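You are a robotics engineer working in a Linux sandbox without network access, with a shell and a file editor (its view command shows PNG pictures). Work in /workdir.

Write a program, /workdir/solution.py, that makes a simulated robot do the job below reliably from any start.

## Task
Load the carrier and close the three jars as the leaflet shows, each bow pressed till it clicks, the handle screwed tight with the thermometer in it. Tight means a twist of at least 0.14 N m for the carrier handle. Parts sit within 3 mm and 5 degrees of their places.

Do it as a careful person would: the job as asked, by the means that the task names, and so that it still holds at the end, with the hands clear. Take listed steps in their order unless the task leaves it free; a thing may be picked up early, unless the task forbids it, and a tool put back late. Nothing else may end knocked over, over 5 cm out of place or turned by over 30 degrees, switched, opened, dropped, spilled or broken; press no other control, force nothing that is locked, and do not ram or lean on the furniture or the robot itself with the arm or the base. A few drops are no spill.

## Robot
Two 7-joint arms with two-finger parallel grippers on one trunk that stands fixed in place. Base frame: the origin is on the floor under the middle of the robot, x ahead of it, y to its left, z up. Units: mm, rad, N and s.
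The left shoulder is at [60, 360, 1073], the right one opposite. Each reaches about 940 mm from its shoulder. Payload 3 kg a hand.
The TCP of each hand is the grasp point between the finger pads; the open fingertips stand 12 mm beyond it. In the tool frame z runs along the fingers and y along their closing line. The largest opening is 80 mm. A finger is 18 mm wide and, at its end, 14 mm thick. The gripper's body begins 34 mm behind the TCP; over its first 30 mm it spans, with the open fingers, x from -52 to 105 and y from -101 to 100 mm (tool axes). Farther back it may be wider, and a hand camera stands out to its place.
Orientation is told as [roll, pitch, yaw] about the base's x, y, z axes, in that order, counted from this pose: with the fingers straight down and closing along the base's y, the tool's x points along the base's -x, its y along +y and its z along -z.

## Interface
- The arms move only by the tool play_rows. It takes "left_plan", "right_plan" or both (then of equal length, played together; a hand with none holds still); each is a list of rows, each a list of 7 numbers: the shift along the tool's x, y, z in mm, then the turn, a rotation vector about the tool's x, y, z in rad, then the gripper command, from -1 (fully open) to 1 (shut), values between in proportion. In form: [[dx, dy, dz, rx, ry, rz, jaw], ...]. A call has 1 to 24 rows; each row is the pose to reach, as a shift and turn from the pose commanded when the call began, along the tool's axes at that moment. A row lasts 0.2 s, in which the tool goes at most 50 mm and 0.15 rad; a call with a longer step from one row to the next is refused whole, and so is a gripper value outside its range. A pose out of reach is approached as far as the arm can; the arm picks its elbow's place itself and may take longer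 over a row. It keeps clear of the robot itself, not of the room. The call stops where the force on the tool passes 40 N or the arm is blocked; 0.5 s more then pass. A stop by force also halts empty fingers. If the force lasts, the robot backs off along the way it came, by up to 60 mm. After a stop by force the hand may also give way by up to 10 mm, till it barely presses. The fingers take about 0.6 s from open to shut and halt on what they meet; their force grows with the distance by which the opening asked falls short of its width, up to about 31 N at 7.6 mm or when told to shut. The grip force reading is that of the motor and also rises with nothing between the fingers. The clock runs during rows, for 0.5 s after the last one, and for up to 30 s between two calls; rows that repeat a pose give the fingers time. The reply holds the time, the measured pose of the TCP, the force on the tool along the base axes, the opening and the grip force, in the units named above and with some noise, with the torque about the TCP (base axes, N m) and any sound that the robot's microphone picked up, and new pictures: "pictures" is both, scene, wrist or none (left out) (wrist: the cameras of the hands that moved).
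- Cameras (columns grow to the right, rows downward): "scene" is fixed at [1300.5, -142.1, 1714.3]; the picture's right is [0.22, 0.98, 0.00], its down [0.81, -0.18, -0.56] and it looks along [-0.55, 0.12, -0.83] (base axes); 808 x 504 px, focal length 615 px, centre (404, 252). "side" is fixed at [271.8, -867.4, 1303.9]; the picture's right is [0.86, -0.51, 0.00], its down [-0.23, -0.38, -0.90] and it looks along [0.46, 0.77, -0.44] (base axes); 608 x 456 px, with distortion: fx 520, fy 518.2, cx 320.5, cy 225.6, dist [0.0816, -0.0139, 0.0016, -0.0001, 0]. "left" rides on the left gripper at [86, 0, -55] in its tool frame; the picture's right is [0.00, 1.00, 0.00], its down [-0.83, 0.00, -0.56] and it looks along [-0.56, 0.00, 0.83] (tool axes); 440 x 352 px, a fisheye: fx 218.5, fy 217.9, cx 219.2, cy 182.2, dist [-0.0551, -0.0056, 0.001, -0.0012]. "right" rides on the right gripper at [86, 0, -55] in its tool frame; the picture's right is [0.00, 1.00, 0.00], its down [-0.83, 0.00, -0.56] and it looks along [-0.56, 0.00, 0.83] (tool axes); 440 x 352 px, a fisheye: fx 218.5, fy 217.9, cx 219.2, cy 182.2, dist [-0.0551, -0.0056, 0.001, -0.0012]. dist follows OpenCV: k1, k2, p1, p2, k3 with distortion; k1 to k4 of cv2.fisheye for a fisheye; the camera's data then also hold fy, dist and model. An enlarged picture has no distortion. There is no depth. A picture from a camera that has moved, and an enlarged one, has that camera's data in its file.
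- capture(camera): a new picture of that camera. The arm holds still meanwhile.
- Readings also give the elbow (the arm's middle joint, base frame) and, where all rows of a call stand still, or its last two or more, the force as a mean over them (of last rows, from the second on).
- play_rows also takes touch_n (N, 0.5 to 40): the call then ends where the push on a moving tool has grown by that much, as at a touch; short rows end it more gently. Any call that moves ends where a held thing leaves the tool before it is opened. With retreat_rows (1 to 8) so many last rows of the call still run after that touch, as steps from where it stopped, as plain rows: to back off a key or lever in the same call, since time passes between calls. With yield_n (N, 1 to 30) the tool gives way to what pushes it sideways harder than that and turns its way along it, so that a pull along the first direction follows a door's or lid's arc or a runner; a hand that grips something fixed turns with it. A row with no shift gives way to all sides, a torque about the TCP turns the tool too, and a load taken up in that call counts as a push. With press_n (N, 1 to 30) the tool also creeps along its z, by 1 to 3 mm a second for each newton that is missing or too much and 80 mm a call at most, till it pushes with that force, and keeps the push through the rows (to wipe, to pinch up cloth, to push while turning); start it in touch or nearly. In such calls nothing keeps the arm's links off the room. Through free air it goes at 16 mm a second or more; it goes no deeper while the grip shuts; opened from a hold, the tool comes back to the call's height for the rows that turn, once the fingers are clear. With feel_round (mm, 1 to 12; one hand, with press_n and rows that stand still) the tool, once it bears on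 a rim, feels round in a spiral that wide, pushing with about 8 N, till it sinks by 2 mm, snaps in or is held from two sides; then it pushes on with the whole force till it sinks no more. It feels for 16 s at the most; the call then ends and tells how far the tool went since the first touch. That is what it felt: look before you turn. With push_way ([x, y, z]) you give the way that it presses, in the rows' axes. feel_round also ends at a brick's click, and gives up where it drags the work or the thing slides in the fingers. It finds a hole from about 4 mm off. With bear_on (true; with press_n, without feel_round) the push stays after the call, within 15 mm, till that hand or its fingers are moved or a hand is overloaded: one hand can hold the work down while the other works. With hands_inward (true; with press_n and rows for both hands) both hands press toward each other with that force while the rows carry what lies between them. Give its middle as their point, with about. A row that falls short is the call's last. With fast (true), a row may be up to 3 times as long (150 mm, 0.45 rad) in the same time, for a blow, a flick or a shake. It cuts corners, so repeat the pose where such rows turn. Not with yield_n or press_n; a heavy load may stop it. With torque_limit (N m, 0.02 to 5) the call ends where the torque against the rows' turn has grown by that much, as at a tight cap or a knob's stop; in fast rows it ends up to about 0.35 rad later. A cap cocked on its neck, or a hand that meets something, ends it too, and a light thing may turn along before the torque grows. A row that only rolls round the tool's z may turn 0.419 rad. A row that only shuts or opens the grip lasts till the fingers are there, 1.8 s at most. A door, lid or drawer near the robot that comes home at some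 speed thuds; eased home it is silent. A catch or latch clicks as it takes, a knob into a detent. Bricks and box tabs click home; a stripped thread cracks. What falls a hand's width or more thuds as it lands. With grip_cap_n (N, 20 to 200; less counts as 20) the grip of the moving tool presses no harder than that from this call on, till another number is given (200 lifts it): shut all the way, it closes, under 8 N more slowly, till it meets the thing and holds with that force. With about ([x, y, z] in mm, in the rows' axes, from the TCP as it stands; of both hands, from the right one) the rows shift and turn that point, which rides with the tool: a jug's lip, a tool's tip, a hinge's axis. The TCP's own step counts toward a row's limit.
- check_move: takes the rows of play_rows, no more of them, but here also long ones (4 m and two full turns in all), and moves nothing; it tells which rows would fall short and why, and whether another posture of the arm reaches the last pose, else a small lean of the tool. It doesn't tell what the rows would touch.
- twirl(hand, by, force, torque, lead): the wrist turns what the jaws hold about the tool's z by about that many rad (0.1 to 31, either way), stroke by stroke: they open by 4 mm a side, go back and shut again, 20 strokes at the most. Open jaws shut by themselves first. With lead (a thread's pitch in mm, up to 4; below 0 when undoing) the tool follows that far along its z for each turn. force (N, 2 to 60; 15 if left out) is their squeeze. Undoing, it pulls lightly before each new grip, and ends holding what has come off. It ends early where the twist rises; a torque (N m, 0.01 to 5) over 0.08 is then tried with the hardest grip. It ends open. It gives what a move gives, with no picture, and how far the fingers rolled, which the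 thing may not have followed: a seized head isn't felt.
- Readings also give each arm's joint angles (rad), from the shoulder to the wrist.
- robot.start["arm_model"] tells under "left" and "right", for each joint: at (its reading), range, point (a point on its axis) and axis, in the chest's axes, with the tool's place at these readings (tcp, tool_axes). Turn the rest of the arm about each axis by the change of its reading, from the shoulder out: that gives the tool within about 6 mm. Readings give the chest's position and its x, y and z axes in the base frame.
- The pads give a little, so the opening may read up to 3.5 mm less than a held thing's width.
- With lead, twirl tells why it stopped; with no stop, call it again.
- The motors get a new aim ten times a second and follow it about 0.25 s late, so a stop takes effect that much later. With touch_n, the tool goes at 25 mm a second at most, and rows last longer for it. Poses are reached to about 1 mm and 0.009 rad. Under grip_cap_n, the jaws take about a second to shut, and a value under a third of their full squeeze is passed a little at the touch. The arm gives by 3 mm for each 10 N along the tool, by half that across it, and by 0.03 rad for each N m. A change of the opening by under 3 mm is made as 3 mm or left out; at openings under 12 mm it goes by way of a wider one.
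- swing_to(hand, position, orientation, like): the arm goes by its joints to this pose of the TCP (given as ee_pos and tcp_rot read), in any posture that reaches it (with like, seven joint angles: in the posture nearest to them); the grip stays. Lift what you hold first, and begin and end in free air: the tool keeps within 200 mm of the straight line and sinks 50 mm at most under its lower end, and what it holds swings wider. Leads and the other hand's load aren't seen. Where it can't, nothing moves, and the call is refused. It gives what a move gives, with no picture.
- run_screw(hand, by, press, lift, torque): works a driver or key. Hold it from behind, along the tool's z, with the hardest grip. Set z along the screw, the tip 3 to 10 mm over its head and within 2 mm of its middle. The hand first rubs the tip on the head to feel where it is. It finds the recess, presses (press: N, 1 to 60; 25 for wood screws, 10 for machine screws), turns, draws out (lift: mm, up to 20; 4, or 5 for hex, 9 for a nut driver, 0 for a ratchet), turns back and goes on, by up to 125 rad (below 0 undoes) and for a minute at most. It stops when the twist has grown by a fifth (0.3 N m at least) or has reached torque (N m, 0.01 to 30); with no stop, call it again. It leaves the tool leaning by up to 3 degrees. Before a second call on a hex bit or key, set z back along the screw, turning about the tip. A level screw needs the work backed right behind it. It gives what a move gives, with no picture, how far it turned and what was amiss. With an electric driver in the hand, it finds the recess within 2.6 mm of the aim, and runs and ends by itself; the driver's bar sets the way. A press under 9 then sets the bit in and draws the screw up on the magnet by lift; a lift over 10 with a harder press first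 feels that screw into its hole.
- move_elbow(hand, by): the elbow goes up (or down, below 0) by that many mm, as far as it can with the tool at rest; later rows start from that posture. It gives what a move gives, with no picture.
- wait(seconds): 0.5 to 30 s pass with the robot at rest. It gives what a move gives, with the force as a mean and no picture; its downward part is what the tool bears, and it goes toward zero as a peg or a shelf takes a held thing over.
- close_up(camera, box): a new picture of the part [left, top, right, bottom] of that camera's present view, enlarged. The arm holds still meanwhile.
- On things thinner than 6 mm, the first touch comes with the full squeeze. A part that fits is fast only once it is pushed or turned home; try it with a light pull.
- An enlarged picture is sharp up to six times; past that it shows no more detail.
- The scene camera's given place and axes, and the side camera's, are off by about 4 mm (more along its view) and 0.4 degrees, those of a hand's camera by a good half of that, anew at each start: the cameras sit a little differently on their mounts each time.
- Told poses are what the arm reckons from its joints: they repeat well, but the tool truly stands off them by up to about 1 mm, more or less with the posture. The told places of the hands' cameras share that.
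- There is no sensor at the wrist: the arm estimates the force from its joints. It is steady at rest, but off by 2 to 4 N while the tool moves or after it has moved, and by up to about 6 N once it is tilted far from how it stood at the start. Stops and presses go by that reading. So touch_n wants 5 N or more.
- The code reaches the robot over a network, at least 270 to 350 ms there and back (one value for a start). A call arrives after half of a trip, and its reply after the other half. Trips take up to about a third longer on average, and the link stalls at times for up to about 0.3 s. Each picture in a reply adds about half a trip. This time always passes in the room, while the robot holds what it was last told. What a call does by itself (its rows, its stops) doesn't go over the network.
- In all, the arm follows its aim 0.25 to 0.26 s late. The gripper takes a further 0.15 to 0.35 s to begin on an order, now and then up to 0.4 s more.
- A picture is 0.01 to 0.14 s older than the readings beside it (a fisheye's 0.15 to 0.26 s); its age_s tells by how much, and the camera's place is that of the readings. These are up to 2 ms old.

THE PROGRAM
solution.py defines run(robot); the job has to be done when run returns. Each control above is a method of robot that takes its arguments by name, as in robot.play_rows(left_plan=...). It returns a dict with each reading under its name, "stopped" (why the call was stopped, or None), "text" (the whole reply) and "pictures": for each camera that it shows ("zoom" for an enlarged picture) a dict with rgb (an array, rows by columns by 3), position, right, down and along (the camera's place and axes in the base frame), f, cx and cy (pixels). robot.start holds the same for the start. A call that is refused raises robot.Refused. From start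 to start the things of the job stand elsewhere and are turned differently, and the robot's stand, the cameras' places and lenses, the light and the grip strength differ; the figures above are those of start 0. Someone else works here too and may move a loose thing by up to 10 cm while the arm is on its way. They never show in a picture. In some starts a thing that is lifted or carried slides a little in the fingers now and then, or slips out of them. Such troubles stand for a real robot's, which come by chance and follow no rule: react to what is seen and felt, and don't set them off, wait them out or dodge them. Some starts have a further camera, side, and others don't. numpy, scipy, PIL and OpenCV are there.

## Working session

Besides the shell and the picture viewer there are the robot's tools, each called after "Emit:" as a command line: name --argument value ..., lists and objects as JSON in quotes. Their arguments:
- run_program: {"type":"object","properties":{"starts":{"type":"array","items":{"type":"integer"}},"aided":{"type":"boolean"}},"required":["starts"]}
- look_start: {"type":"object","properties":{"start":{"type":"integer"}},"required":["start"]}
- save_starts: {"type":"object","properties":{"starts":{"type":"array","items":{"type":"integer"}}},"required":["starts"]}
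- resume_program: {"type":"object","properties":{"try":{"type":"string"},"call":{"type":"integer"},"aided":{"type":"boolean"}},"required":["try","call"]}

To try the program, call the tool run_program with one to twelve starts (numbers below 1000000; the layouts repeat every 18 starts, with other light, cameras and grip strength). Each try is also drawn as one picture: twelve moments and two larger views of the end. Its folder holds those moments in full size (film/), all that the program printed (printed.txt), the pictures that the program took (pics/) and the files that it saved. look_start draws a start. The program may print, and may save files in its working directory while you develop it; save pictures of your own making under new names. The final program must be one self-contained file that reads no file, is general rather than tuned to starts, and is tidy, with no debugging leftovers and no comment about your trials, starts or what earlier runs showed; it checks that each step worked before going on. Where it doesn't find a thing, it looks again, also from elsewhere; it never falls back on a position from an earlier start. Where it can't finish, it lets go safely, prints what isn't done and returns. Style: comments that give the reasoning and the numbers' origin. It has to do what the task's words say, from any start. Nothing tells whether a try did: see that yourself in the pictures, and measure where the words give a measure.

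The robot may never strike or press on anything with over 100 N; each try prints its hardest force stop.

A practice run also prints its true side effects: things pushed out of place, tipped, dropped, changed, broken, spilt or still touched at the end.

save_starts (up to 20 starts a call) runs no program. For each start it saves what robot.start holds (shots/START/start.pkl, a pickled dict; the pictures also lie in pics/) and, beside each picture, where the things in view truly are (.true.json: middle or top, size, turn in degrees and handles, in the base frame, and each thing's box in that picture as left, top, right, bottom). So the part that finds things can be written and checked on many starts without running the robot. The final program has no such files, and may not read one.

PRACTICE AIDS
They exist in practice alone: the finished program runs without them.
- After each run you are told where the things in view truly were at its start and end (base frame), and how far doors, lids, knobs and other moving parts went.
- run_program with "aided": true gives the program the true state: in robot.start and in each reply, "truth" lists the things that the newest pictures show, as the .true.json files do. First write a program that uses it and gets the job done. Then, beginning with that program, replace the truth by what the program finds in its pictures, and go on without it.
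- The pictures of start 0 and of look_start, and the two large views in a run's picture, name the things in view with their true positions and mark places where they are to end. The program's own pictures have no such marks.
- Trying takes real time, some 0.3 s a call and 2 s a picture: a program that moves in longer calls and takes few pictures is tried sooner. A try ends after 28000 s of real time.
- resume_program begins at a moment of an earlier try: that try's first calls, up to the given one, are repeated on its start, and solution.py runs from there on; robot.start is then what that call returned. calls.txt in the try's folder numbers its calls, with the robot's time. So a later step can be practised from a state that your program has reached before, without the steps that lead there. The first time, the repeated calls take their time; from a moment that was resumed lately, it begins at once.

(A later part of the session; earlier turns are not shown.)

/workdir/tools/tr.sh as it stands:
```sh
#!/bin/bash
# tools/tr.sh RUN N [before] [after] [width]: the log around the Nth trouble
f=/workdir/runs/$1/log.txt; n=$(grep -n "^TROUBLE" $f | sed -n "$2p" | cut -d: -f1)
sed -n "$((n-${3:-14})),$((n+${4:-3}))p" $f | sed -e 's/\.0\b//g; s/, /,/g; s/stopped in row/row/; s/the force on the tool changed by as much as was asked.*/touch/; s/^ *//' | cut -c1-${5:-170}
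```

```bash
cd /workdir && grep -h "GOT bow" runs/02[2-5]*/log.txt | awk '{print $5,$6,$7,$8,$9,$10,$11,$12}' | sed 's/[0-9]*\]//' | cut -c1-80 | sort | uniq -c | sort -k2 | head -70; grep -c "slipped" runs/02[0-5]*/log.txt | grep -v ":0"
```

```text
      1 left role=1 spot=[0.0, 0.0, -11. lean=0 w=62.4 in
      1 left role=1 spot=[0.0, 0.0, -11. lean=0 w=62.5 in
     14 left role=1 spot=[0.0, 0.0, -11. lean=0 w=62.6 in
      6 left role=1 spot=[0.0, 0.0, -11. lean=0 w=62.7 in
     11 left role=1 spot=[0.0, 0.0, -11. lean=0 w=62.8 in
      5 left role=1 spot=[0.0, 0.0, -11. lean=0 w=62.9 in
      2 left role=1 spot=[0.0, 0.0, -11. lean=0 w=63.0 in
      1 left role=2 spot=[-19.3, 0.0, 0. lean=0 w=1.4 in
      1 left role=2 spot=[-19.3, 0.0, 0. lean=20 w=0.8 in
      1 left role=2 spot=[-30.8, 0.0, -14. lean=10 w=1.4 in
      1 left role=2 spot=[-30.8, 0.0, -14. lean=20 w=1.4 in
      1 left role=2 spot=[30.8, 0.0, -14. lean=0 w=1.1 in
      3 left role=2 spot=[30.8, 0.0, -14. lean=0 w=1.2 in
      1 left role=2 spot=[30.8, 0.0, -14. lean=0 w=1.3 in
      1 right role=1 spot=[0.0, 0.0, -11. lean=0 w=62.6 in
      1 right role=1 spot=[0.0, 0.0, -11. lean=0 w=62.7 in
runs/025_start11/log.txt:2
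runs/025_start14/log.txt:1
runs/025_start16/log.txt:1
runs/025_start8/log.txt:2
```

```bash
cd /workdir && sed -n '300,310p' runs/025_start14/calls.txt | cut -c1-150; grep "c307" runs/025_start14/log.txt | cut -c200-600; grep -n move_elbow runs/020_start1/calls.txt | cut -c1-200 | head -3
cat > solution.py <<'E'
def run(robot):
    def say(t, r): print(t, r["time"], r["right_gripper_width"], r["right_grip_force"], r["stopped"], r["left_elbow"], [round(x,1) for x in r["left_joint angles"]], r["left_ee_pos"])
    say("start", dict(robot.start, stopped=None))
    for i in range(4): say("wait", robot.wait(seconds=3))
    r = robot.move_elbow(hand="left", by=300); say("elbow", r); print(r["text"][-300:])
    say("wait", robot.wait(seconds=1))
    say("swing", robot.swing_to(hand="left", position=[620,540,1000], like=[0,0.3,0,1.9,0,1,-0.8], orientation=[0,0,-1.5708]))
    say("wait", robot.wait(seconds=1))
E
```

```text
300 570.0 s play_rows
301 571.0 s play_rows
302 573.4 s play_rows
303 575.0 s play_rows
304 576.4 s play_rows
305 577.7 s play_rows
306 581.5 s play_rows
307 583.2 s swing_to
308 586.6 s play_rows
309 588.1 s play_rows
310 589.1 s play_rows
 -3.0, -97.0] F=[-0.6, -2.0, -0.1] Tz=0.08 w=79.7 J=[0.8, 1.3, -1.4] STOP stopped (right hand): the held thing left the tool; the commanded pose is now the measured one heard: thud
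376:376 739.0 s move_elbow
377:377 740.9 s move_elbow
```

Emit:
resume_program --try "025_start14" --call 306

```text
start 14: the program ran to its end; ended at 604 s after 8 calls; force stops 0; side effects: none; picture: runs/026_start14/film.png
truly, at the start (base frame, mm): jar carrier middle [628.0, -94.0, 751.0], turned 7.0 degrees; small jar of apricots middle [585.0, 262.0, 778.0], turned -133.0 degrees; rubber ring middle [646.0, -320.0, 758.0], turned -100.0 degrees; glass lid middle [653.0, 62.0, 746.0], turned -6.0 degrees; small jar of apricots middle [860.0, 271.0, 778.0], turned -24.0 degrees; rubber ring middle [735.0, -335.0, 758.0], turned -100.0 degrees; glass lid middle [842.0, -103.0, 746.0], turned 64.0 degrees; small jar of apricots middle [676.0, 203.0, 778.0], turned 90.0 degrees; rubber ring middle [823.0, -350.0, 758.0], turned -100.0 degrees; glass lid middle [838.0, 154.0, 746.0], turned -83.0 degrees; dial thermometer middle [604.0, -461.0, 760.0], turned -141.0 degrees; spring bow middle [583.0, 389.0, 746.0], turned -171.0 degrees; spring bow middle [699.0, 278.0, 746.0], turned 9.0 degrees; spring bow middle [759.0, 146.0, 746.0], turned 61.0 degrees; carrier handle middle [660.0, -515.0, 757.0], turned 30.0 degrees; draining board middle [726.0, -389.0, 765.0], turned -100.0 degrees
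truly, at the end (base frame, mm): jar carrier middle [628.0, -94.0, 751.0], turned 7.0 degrees; small jar of apricots middle [621.0, -39.0, 783.0], turned -21.0 degrees; rubber ring middle [621.0, -39.0, 813.0], turned -107.0 degrees; glass lid middle [620.0, -39.0, 821.0], turned 1.0 degrees; small jar of apricots middle [680.0, -116.0, 783.0], turned -47.0 degrees; rubber ring middle [584.0, -127.0, 813.0], turned -92.0 degrees; glass lid middle [680.0, -116.0, 821.0], turned 71.0 degrees; small jar of apricots middle [584.0, -127.0, 783.0], turned 82.0 degrees; rubber ring middle [680.0, -116.0, 813.0], turned -105.0 degrees; glass lid middle [584.0, -126.0, 821.0], turned -121.0 degrees; dial thermometer middle [604.0, -461.0, 760.0], turned -141.0 degrees; spring bow middle [599.0, -4.0, 749.0], turned 33.0 degrees; spring bow middle [621.0, -39.0, 824.0], turned 7.0 degrees; spring bow middle [759.0, 146.0, 746.0], turned 61.0 degrees; carrier handle middle [660.0, -515.0, 757.0], turned 30.0 degrees
start 581.5 15.1 38.1 None [150.1, 612.1, 1261.1] [-1.5, 0.9, 1.5, 1.9, -1.0, 1.3, -1.3] [620.9, 538.6, 1001.0]
wait 585.3 15.1 37.7 None [150.1, 612.1, 1261.1] [-1.5, 0.9, 1.5, 1.9, -1.0, 1.3, -1.3] [620.9, 538.6, 1001.0]
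wait 589.1 15.1 37.4 None [150.1, 612.1, 1261.1] [-1.5, 0.9, 1.5, 1.9, -1.0, 1.3, -1.3] [620.9, 538.6, 1001.0]
wait 592.9 15.1 38.1 None [150.1, 612.1, 1261.1] [-1.5, 0.9, 1.5, 1.9, -1.0, 1.3, -1.3] [620.9, 538.6, 1001.0]
wait 596.7 15.1 38.1 None [150.1, 612.1, 1261.1] [-1.5, 0.9, 1.5, 1.9, -1.0, 1.3, -1.3] [620.9, 538.6, 1001.0]
elbow 599.2 0.0 27.1 None [185.1, 435.1, 1364.9] [-0.8, 0.2, 0.6, 2.0, -0.1, 0.9, -1.8] [620.9, 538.4, 1001.1]
orque: [0.16, -0.14, 0.06]
right_gripper_width: 0.0
right_grip_force: 27.1
right_joint angles: [0.202, 0.6, 0.459, 1.864, 0.993, 0.501, -1.885]
right_elbow: [286.9, -276.0, 1292.0]
chest position: [-0.0, -0.0, 1073.3]
chest axes: [[1.0, 0.0, 0.0], [0.0, 1.0, 0.0001], [0.0, -0.0001, 1.0]]
heard: thud
wait 601.0 0.0 27.5 None [185.1, 435.1, 1364.9] [-0.8, 0.2, 0.6, 2.0, -0.1, 0.9, -1.8] [620.7, 538.6, 1000.8]
swing 601.9 0.0 27.3 stopped (right hand): the held thing left the tool; the commanded pose is now the measured one [185.1, 435.1, 1364.9] [-0.8, 0.2, 0.6, 2.0, -0.1, 0.9, -1.8] [620.7, 538.7, 1000.8]
wait 603.7 0.0 27.5 None [185.1, 435.1, 1364.9] [-0.8, 0.2, 0.6, 2.0, -0.1, 0.9, -1.8] [620.7, 538.7, 1000.8]
```

```bash
cd /workdir && cat > solution.py <<'E'
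def run(robot):
    def say(t, r): print(t, r["time"], r["right_gripper_width"], r["right_grip_force"], r["stopped"], r["right_ee_pos"])
    for i in range(3): say("left rows", robot.play_rows(left_plan=[[0,0,-5*k*(-1)**i,0,0,0,-1] for k in range(1,9)]))
    for i in range(4): say("right rows", robot.play_rows(right_plan=[[0,0,-5*k*(-1)**i,0,0,0,1] for k in range(1,9)]))
E
```

```text
(no output)
```

Emit:
resume_program --try "025_start14" --call 306

```text
start 14: the program ran to its end; ended at 600 s after 7 calls; force stops 0; side effects: sk bow is still touched; picture: runs/027_start14/film.png
truly, at the start (base frame, mm): jar carrier middle [628.0, -94.0, 751.0], turned 7.0 degrees; small jar of apricots middle [585.0, 262.0, 778.0], turned -133.0 degrees; rubber ring middle [646.0, -320.0, 758.0], turned -100.0 degrees; glass lid middle [653.0, 62.0, 746.0], turned -6.0 degrees; small jar of apricots middle [860.0, 271.0, 778.0], turned -24.0 degrees; rubber ring middle [735.0, -335.0, 758.0], turned -100.0 degrees; glass lid middle [842.0, -103.0, 746.0], turned 64.0 degrees; small jar of apricots middle [676.0, 203.0, 778.0], turned 90.0 degrees; rubber ring middle [823.0, -350.0, 758.0], turned -100.0 degrees; glass lid middle [838.0, 154.0, 746.0], turned -83.0 degrees; dial thermometer middle [604.0, -461.0, 760.0], turned -141.0 degrees; spring bow middle [583.0, 389.0, 746.0], turned -171.0 degrees; spring bow middle [699.0, 278.0, 746.0], turned 9.0 degrees; spring bow middle [759.0, 146.0, 746.0], turned 61.0 degrees; carrier handle middle [660.0, -515.0, 757.0], turned 30.0 degrees; draining board middle [726.0, -389.0, 765.0], turned -100.0 degrees
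truly, at the end (base frame, mm): jar carrier middle [628.0, -94.0, 751.0], turned 7.0 degrees; small jar of apricots middle [621.0, -39.0, 783.0], turned -21.0 degrees; rubber ring middle [621.0, -39.0, 813.0], turned -107.0 degrees; glass lid middle [620.0, -39.0, 821.0], turned 1.0 degrees; small jar of apricots middle [680.0, -116.0, 783.0], turned -47.0 degrees; rubber ring middle [584.0, -127.0, 813.0], turned -92.0 degrees; glass lid middle [680.0, -116.0, 821.0], turned 71.0 degrees; small jar of apricots middle [584.0, -127.0, 783.0], turned 82.0 degrees; rubber ring middle [680.0, -116.0, 813.0], turned -105.0 degrees; glass lid middle [584.0, -126.0, 821.0], turned -121.0 degrees; dial thermometer middle [604.0, -461.0, 760.0], turned -141.0 degrees; spring bow middle [600.0, 91.0, 887.0], turned 1.0 degrees; spring bow middle [621.0, -39.0, 824.0], turned 7.0 degrees; spring bow middle [759.0, 146.0, 746.0], turned 61.0 degrees; carrier handle middle [660.0, -515.0, 757.0], turned 30.0 degrees
left rows 583.9 15.1 37.7 None [599.9, 77.4, 901.6]
left rows 587.0 15.1 37.4 None [599.8, 77.3, 901.7]
left rows 589.5 15.1 38.1 None [599.9, 77.4, 901.6]
right rows 591.9 15.1 38.1 None [600.4, 49.2, 929.5]
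right rows 594.3 15.1 37.9 None [600.0, 77.9, 901.4]
right rows 597.5 15.1 38.2 None [600.3, 49.4, 929.9]
right rows 599.9 15.1 38.3 None [599.4, 79.0, 901.2]
```

```bash
cd /workdir && for r in 025_start8 025_start11; do grep -A14 "^TROUBLE.*slipped" runs/$r/log.txt | grep "things" | grep -o "bow@[^]]*]" | tr '\n' ' '; echo; grep "GOT bow" runs/$r/log.txt | cut -c1-60; done; tools/tr.sh 025_start8 3 9 0 400; ls runs/025_start8/film | tail -4; tools/tr.sh 025_start16 2 22 0 220
```

```text
bow@[701.0, 520.0, 746.0] bow@[827.0, 387.0, 747.0] bow@[526.0, 419.0, 746.0] bow@[701.0, 520.0, 746.0] bow@[829.0, 402.0, 746.0] 
  GOT bow@[612.0, 404.0, 746.0] left role=1 spot=[0.0, 0.0, 
  GOT bow@[528.0, 419.0, 746.0] left role=1 spot=[0.0, 0.0, 
  GOT bow@[825.0, 385.0, 746.0] left role=1 spot=[0.0, 0.0, 
  GOT bow@[700.0, 520.0, 746.0] left role=1 spot=[0.0, 0.0, 
  GOT bow@[828.0, 400.0, 746.0] left role=1 spot=[0.0, 0.0, 
bow@[602.0, 140.0, 747.0] bow@[710.0, 406.0, 747.0] bow@[732.0, 178.0, 747.0] bow@[595.0, 252.0, 747.0] 
  GOT bow@[607.0, 426.0, 746.0] left role=1 spot=[0.0, 0.0, 
  GOT bow@[732.0, 176.0, 746.0] left role=1 spot=[0.0, 0.0, 
  GOT bow@[708.0, 405.0, 746.0] left role=2 spot=[30.8, 0.0,
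  GOT bow@[702.0, 402.0, 746.0] left role=1 spot=[0.0, 0.0, 
  GOT bow@[605.0, 139.0, 746.0] left role=2 spot=[-19.3, 0.0
  GOT bow@[600.0, 222.0, 746.0] left role=1 spot=[0.0, 0.0, 
  GOT bow@[596.0, 253.0, 746.0] left role=1 spot=[0.0, 0.0, 
v100 carrier loose=[3,3,0.7,0,0,2] m=0.93/268 at=[675.8,21.7,751.4] d=[-0,-0,-0.1] rot=[0,0,0] 0.2s
pick handle@[867,-81,765]
visit handle@[867,-81,765]
c396 t=753 r 9  p=[807.8,-101.1,870.5] r=[0,-15,19] F=[-1,0.6,-0.9] Tz=0.04 w=32 J=[1,-0.6,-0.4]  
v101 handle loose=[4,1.5,4,4,4,0] m=0.50/217 at=[867,-80.6,759] d=[0.1,0.5,-6.3] rot=[-5.1,-1.8,-0.7] 0.7s
v101 handle loose=[4,4,4,6,6,0] m=0.57/217 at=[867.3,-80.5,758.6] d=[0.4,0.6,-6.7] rot=[-5.2,-1.8,-0.8] 1.4s
v101 handle loose=[4,1.5,4,4,4,0] m=0.51/217 at=[867,-80.6,759] d=[-0.3,-0.1,-6.3] rot=[-5.2,-1.8,0] 0.6s
v101 handle loose=[4,1.5,4,4,4,0] m=0.57/214 at=[870.8,-80.8,755.8] d=[3.5,-0.2,1.1] rot=[-4.6,-1.6,0.6] 0.6s
make_room handle@[871,-81,756]
TROUBLE in make_room after c397: there is no way to take the handle
08_409s.png
09_505s.png
10_658s.png
11_807s.png
sight_held left handle@[684,-16,906]
v107 handle loose=[2,1,2,1.5,2.5,0] m=0.72/211 at=[683.5,-15.5,906.1] d=[-0.9,0.3,0] rot=[-0.1,-0.2,-0] 0.6s
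v107 handle loose=[5,2.5,5,3.8,6.2,0] m=0.73/211 at=[683.4,-15.4,906.2] d=[-0.9,0.4,0.1] rot=[-0.2,-0.2,-0] 1.0s
c458 t=876 l 1  p=[683.5,-16.9,962.8] r=[-0,0,-84] F=[1,-0.8,-2.8] Tz=-0.02 w=31.7 J=[0.8,0.6,-0.7]  
c459 t=879 l 7 {'touch_n': 8} p=[683.7,-17.2,893.6] r=[-0,0,-84] F=[0.8,-0.2,-2.3] Tz=0.06 w=31.7 J=[0.8,0.6,-0.7]  
c460 t=880 l 1  p=[683.7,-17.2,890] r=[-0,0,-84] F=[0.7,0,0.2] Tz=0.06 w=31.7 J=[0.8,0.6,-0.7]  
insert left  
c461 t=883 l 8 {'touch_n': 6} p=[684.1,-16.9,881.4] r=[-0,0,-84] F=[-0.1,-0.1,-1.8] Tz=0.01 w=31.7 J=[0.9,0.5,-0.7] STOP row 8 (left hand): touch
screw left handle
c462 t=926 l twirl {'hand': 'left','by': 12,'force': 25,'torque': 0.2,'lead': 1.25} p=[683.9,-15.1,878.8] r=[-1,-0,128] F=[0.5,-1.7,-2.3] Tz=-0.07 w=48.6 J=[0.9,0.7,-3.2]  fingers rolled: 12.008 | strokes: 5
c463 t=979 l twirl {'hand': 'left','by': 12,'force': 25,'torque': 0.2,'lead': 1.25} p=[684.3,-15.5,876.6] r=[-0,1,160] F=[0.5,-1.6,-1.9] Tz=0.04 w=48.6 J=[0.9,0.6,-2.7]  fingers rolled: 12.008 | strokes: 5
c464 t=1004 l twirl {'hand': 'left','by': 12,'force': 25,'torque': 0.2,'lead': 1.25} p=[683.4,-15.5,876.5] r=[0,-0,-91] F=[2.1,-1.8,-2.5] Tz=0.02 w=49.3 J=[0.8,0.3,-0.9] STOP the twist at the wrist rose to the torque ask
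c465 t=1005 l 1  p=[683.4,-15.5,876.5] r=[0,-0,-91] F=[2.1,-1.8,-2.6] Tz=0.01 w=49.3 J=[0.8,0.3,-0.9]  
c466 t=1007 l 3  p=[683.5,-15.3,916.2] r=[0,-0,-91] F=[0.9,-1.7,-3] Tz=-0.03 w=49.3 J=[0.7,0.3,-0.9]  
v108 carrier loose=[3,3,0.7,0,0,2] m=0.98/197 at=[683.3,-16.8,752.2] d=[1,-0.8,0.1] rot=[0,-0,0] 0.2s
c468 t=1010 l 6  p=[683,-17.3,904.6] r=[-0,0,-69] F=[1.6,-1,-1.7] Tz=0.03 w=49.3 J=[0.8,0.2,-0.6]  
c469 t=1012 l 6 {'touch_n': 8} p=[683,-17.1,875.7] r=[-0,0,-69] F=[0.5,-1.4,-2.1] Tz=0.05 w=49.3 J=[0.8,0.2,-0.6]  
c470 t=1014 l 1  p=[683.4,-16.9,875.9] r=[-0,0,-69] F=[0.6,-0.7,-1.6] Tz=0.05 w=31.7 J=[0.8,0.2,-0.6]  
c471 t=1023 l 20 {'press_n': 15,'torque_limit': 0.5} p=[682.3,-21.2,875.4] r=[0,-0,-102] F=[-4.9,-5.5,14.9] Tz=0.47 w=30.2 J=[0.8,0.3,-1.1]  
c472 t=1028 l 20 {'press_n': 15,'torque_limit': 0.5} p=[682.9,-19.7,871.3] r=[0,0,-137] F=[-6.6,-1.6,11.2] Tz=0.06 w=29.2 J=[0.8,0.4,-1.7]  
c473 t=1030 l 20 {'press_n': 15,'torque_limit': 0.5} p=[681.3,-19.9,866] r=[0,0,-142] F=[-2.1,-2.8,-3] Tz=0 w=0 J=[0.8,0.4,-1.7] STOP row 4 (left hand): the held thing left the tool; the commanded pose is now the measure
c474 t=1032 l 1  p=[682.3,-18.3,866.3] r=[0,0,-142] F=[0.8,-0.3,-1.8] Tz=0.02 w=50 J=[0.8,0.4,-1.7]  
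TROUBLE in screw after c474: the handle slipped from the left hand
```

```bash
cd /workdir && python3 - <<'E'
import cv2,glob,numpy as np
fs=[sorted(glob.glob(f'runs/{r}/film/*'))[-1] for r in ('025_start8','025_start14')]
print(fs,[cv2.imread(f).shape for f in fs])
E
ls runs/025_start8/v*.png | tail -3; ls runs/025_start14/v*.png | tail -3; python3 tools/fit.py 2 025_start8/$(basename $(ls runs/025_start8/v*.png | tail -1) .png) 025_start14/$(basename $(ls runs/025_start14/v*.png | tail -1) .png)
```

```text
['runs/025_start8/film/11_807s.png', 'runs/025_start14/film/11_659s.png'] [(400, 640, 3), (400, 640, 3)]
runs/025_start8/v106.png
runs/025_start8/v107.png
runs/025_start8/v108.png
runs/025_start14/v101.png
runs/025_start14/v102.png
runs/025_start14/v103.png
```

View /tmp/m.png

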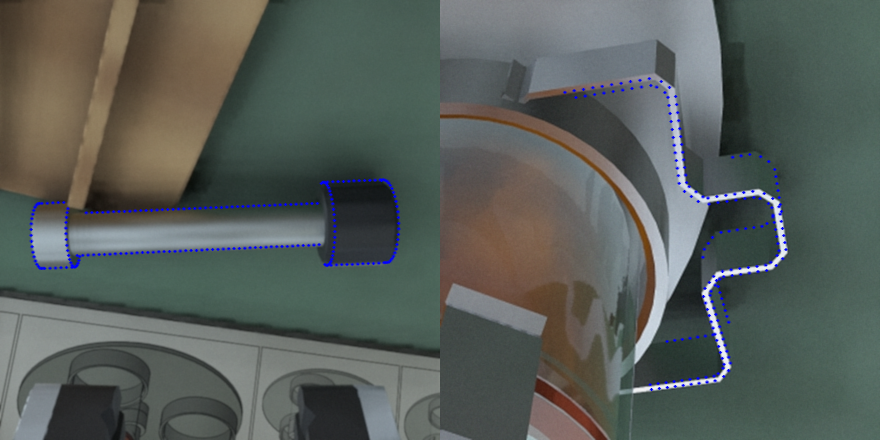

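```bash
cd /workdir && for f in runs/02[2-5]_*/log.txt; do grep -B1 "torque_limit" $f | sed -e 's/\.0\b//g; s/, /,/g' | awk -v f=$(dirname $f | cut -d/ -f2) '{s=""; for(i=1;i<=NF;i++) if($i~/^(r=|F=|Tz=|w=)/) s=s" "$i; if($0~/STOP/){match($0,/row [0-9]+/); s=s" "substr($0,RSTART,RLENGTH)}; printf "%s |", s} END{print " " f}'; done | cut -c1-230; grep -h -i "screw\|thread\|twist" runs/025_start1/printed.txt | head; grep -h "twirl" runs/025_*/log.txt | grep STOP | sed 's/.*Tz=/Tz=/' | cut -c1-20,50-260 | head -12
```

```text
 022_start1
 023_start13
 r=[-0,0,-78] F=[-4.3,0.8,1.6] Tz=0.1 w=30.8 | r=[0,-0,-113] F=[-5.4,-1.9,15.8] Tz=-0.14 w=30.4 | r=[0,-0,-116] F=[1.5,3.3,1.9] Tz=-0.24 w=30 row 4 | 024_start13
 r=[0,0,-72] F=[-1.4,-3.3,0.2] Tz=0.03 w=31.5 | r=[0,-0,-79] F=[-2,-1.9,0.6] Tz=0.02 w=31.5 row 6 | 025_start1
 r=[0,-0,-75] F=[2.1,-2,4.1] Tz=0.11 w=31.3 | r=[0,-0,-90] F=[2.7,-0.8,3.1] Tz=-0.09 w=30.3 row 11 | 025_start10
 r=[0,-0,-74] F=[-1.6,-1.4,-1.6] Tz=0.09 w=31.5 | r=[0,-0,-93] F=[1.6,-0.9,-0.8] Tz=-0.15 w=30.4 row 13 | 025_start11
 025_start12
 025_start14
 r=[0,-0,-80] F=[1.6,0.5,0.4] Tz=0.13 w=31.3 | r=[0,-0,-98] F=[0.1,1.4,1.1] Tz=0.12 w=30.2 row 13 | 025_start15
 r=[-0,0,-69] F=[0.6,-0.7,-1.6] Tz=0.05 w=31.7 | r=[0,-0,-102] F=[-4.9,-5.5,14.9] Tz=0.47 w=30.2 | r=[0,0,-137] F=[-6.6,-1.6,11.2] Tz=0.06 w=29.2 | r=[0,0,-142] F=[-2.1,-2.8,-3] Tz=0 w=0 row 4 | 025_start16
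 r=[0,0,-74] F=[-2.1,0.8,5.3] Tz=0.14 w=31 | r=[0,-0,-86] F=[0.3,1.9,0.6] Tz=0.07 w=30.2 row 9 | 025_start3
 r=[0,0,-69] F=[-0.2,0.2,1.8] Tz=0.07 w=31.6 | r=[0,-1,-87] F=[2,3.8,-1.4] Tz=0.04 w=30.4 row 12 | 025_start6
 r=[-0,0,-74] F=[-4.1,0.9,3.7] Tz=0.04 w=31.6 | r=[0,-0,-92] F=[-0.3,0.1,2.2] Tz=-0.01 w=30.2 row 12 | 025_start7
 025_start8
 r=[-0,-0,-78] F=[1.5,1.4,-1.8] Tz=0.2 w=31.4 | r=[0,-0,-96] F=[1.6,0.9,-0.5] Tz=0.1 w=30.4 row 13 | 025_start9
Tz=0.1 w=49.4 J=[0.8t the wrist rose to the torque asked for fingers rolled: 1.187 | strokes: 3
Tz=0.1 w=49.4 J=[0.7t the wrist rose to the torque asked for fingers rolled: 0.942 | strokes: 3
Tz=0.14 w=48.5 J=[0.at the wrist rose to the torque asked for fingers rolled: 0.942 | strokes: 3
Tz=0.09 w=49.1 J=[0.at the wrist rose to the torque asked for fingers rolled: 1.012 | strokes: 3
Tz=0.02 w=49.3 J=[0.at the wrist rose to the torque asked for fingers rolled: 0.96 | strokes: 3
Tz=0.08 w=48.2 J=[0.at the wrist rose to the torque asked for fingers rolled: 0.942 | strokes: 3
Tz=-0.02 w=49.1 J=[0 at the wrist rose to the torque asked for fingers rolled: 1.134 | strokes: 3
Tz=-0.03 w=49.4 J=[0 at the wrist rose to the torque asked for fingers rolled: 0.942 | strokes: 3
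Tz=0.15 w=49.3 J=[0.at the wrist rose to the torque asked for fingers rolled: 0.96 | strokes: 3
```

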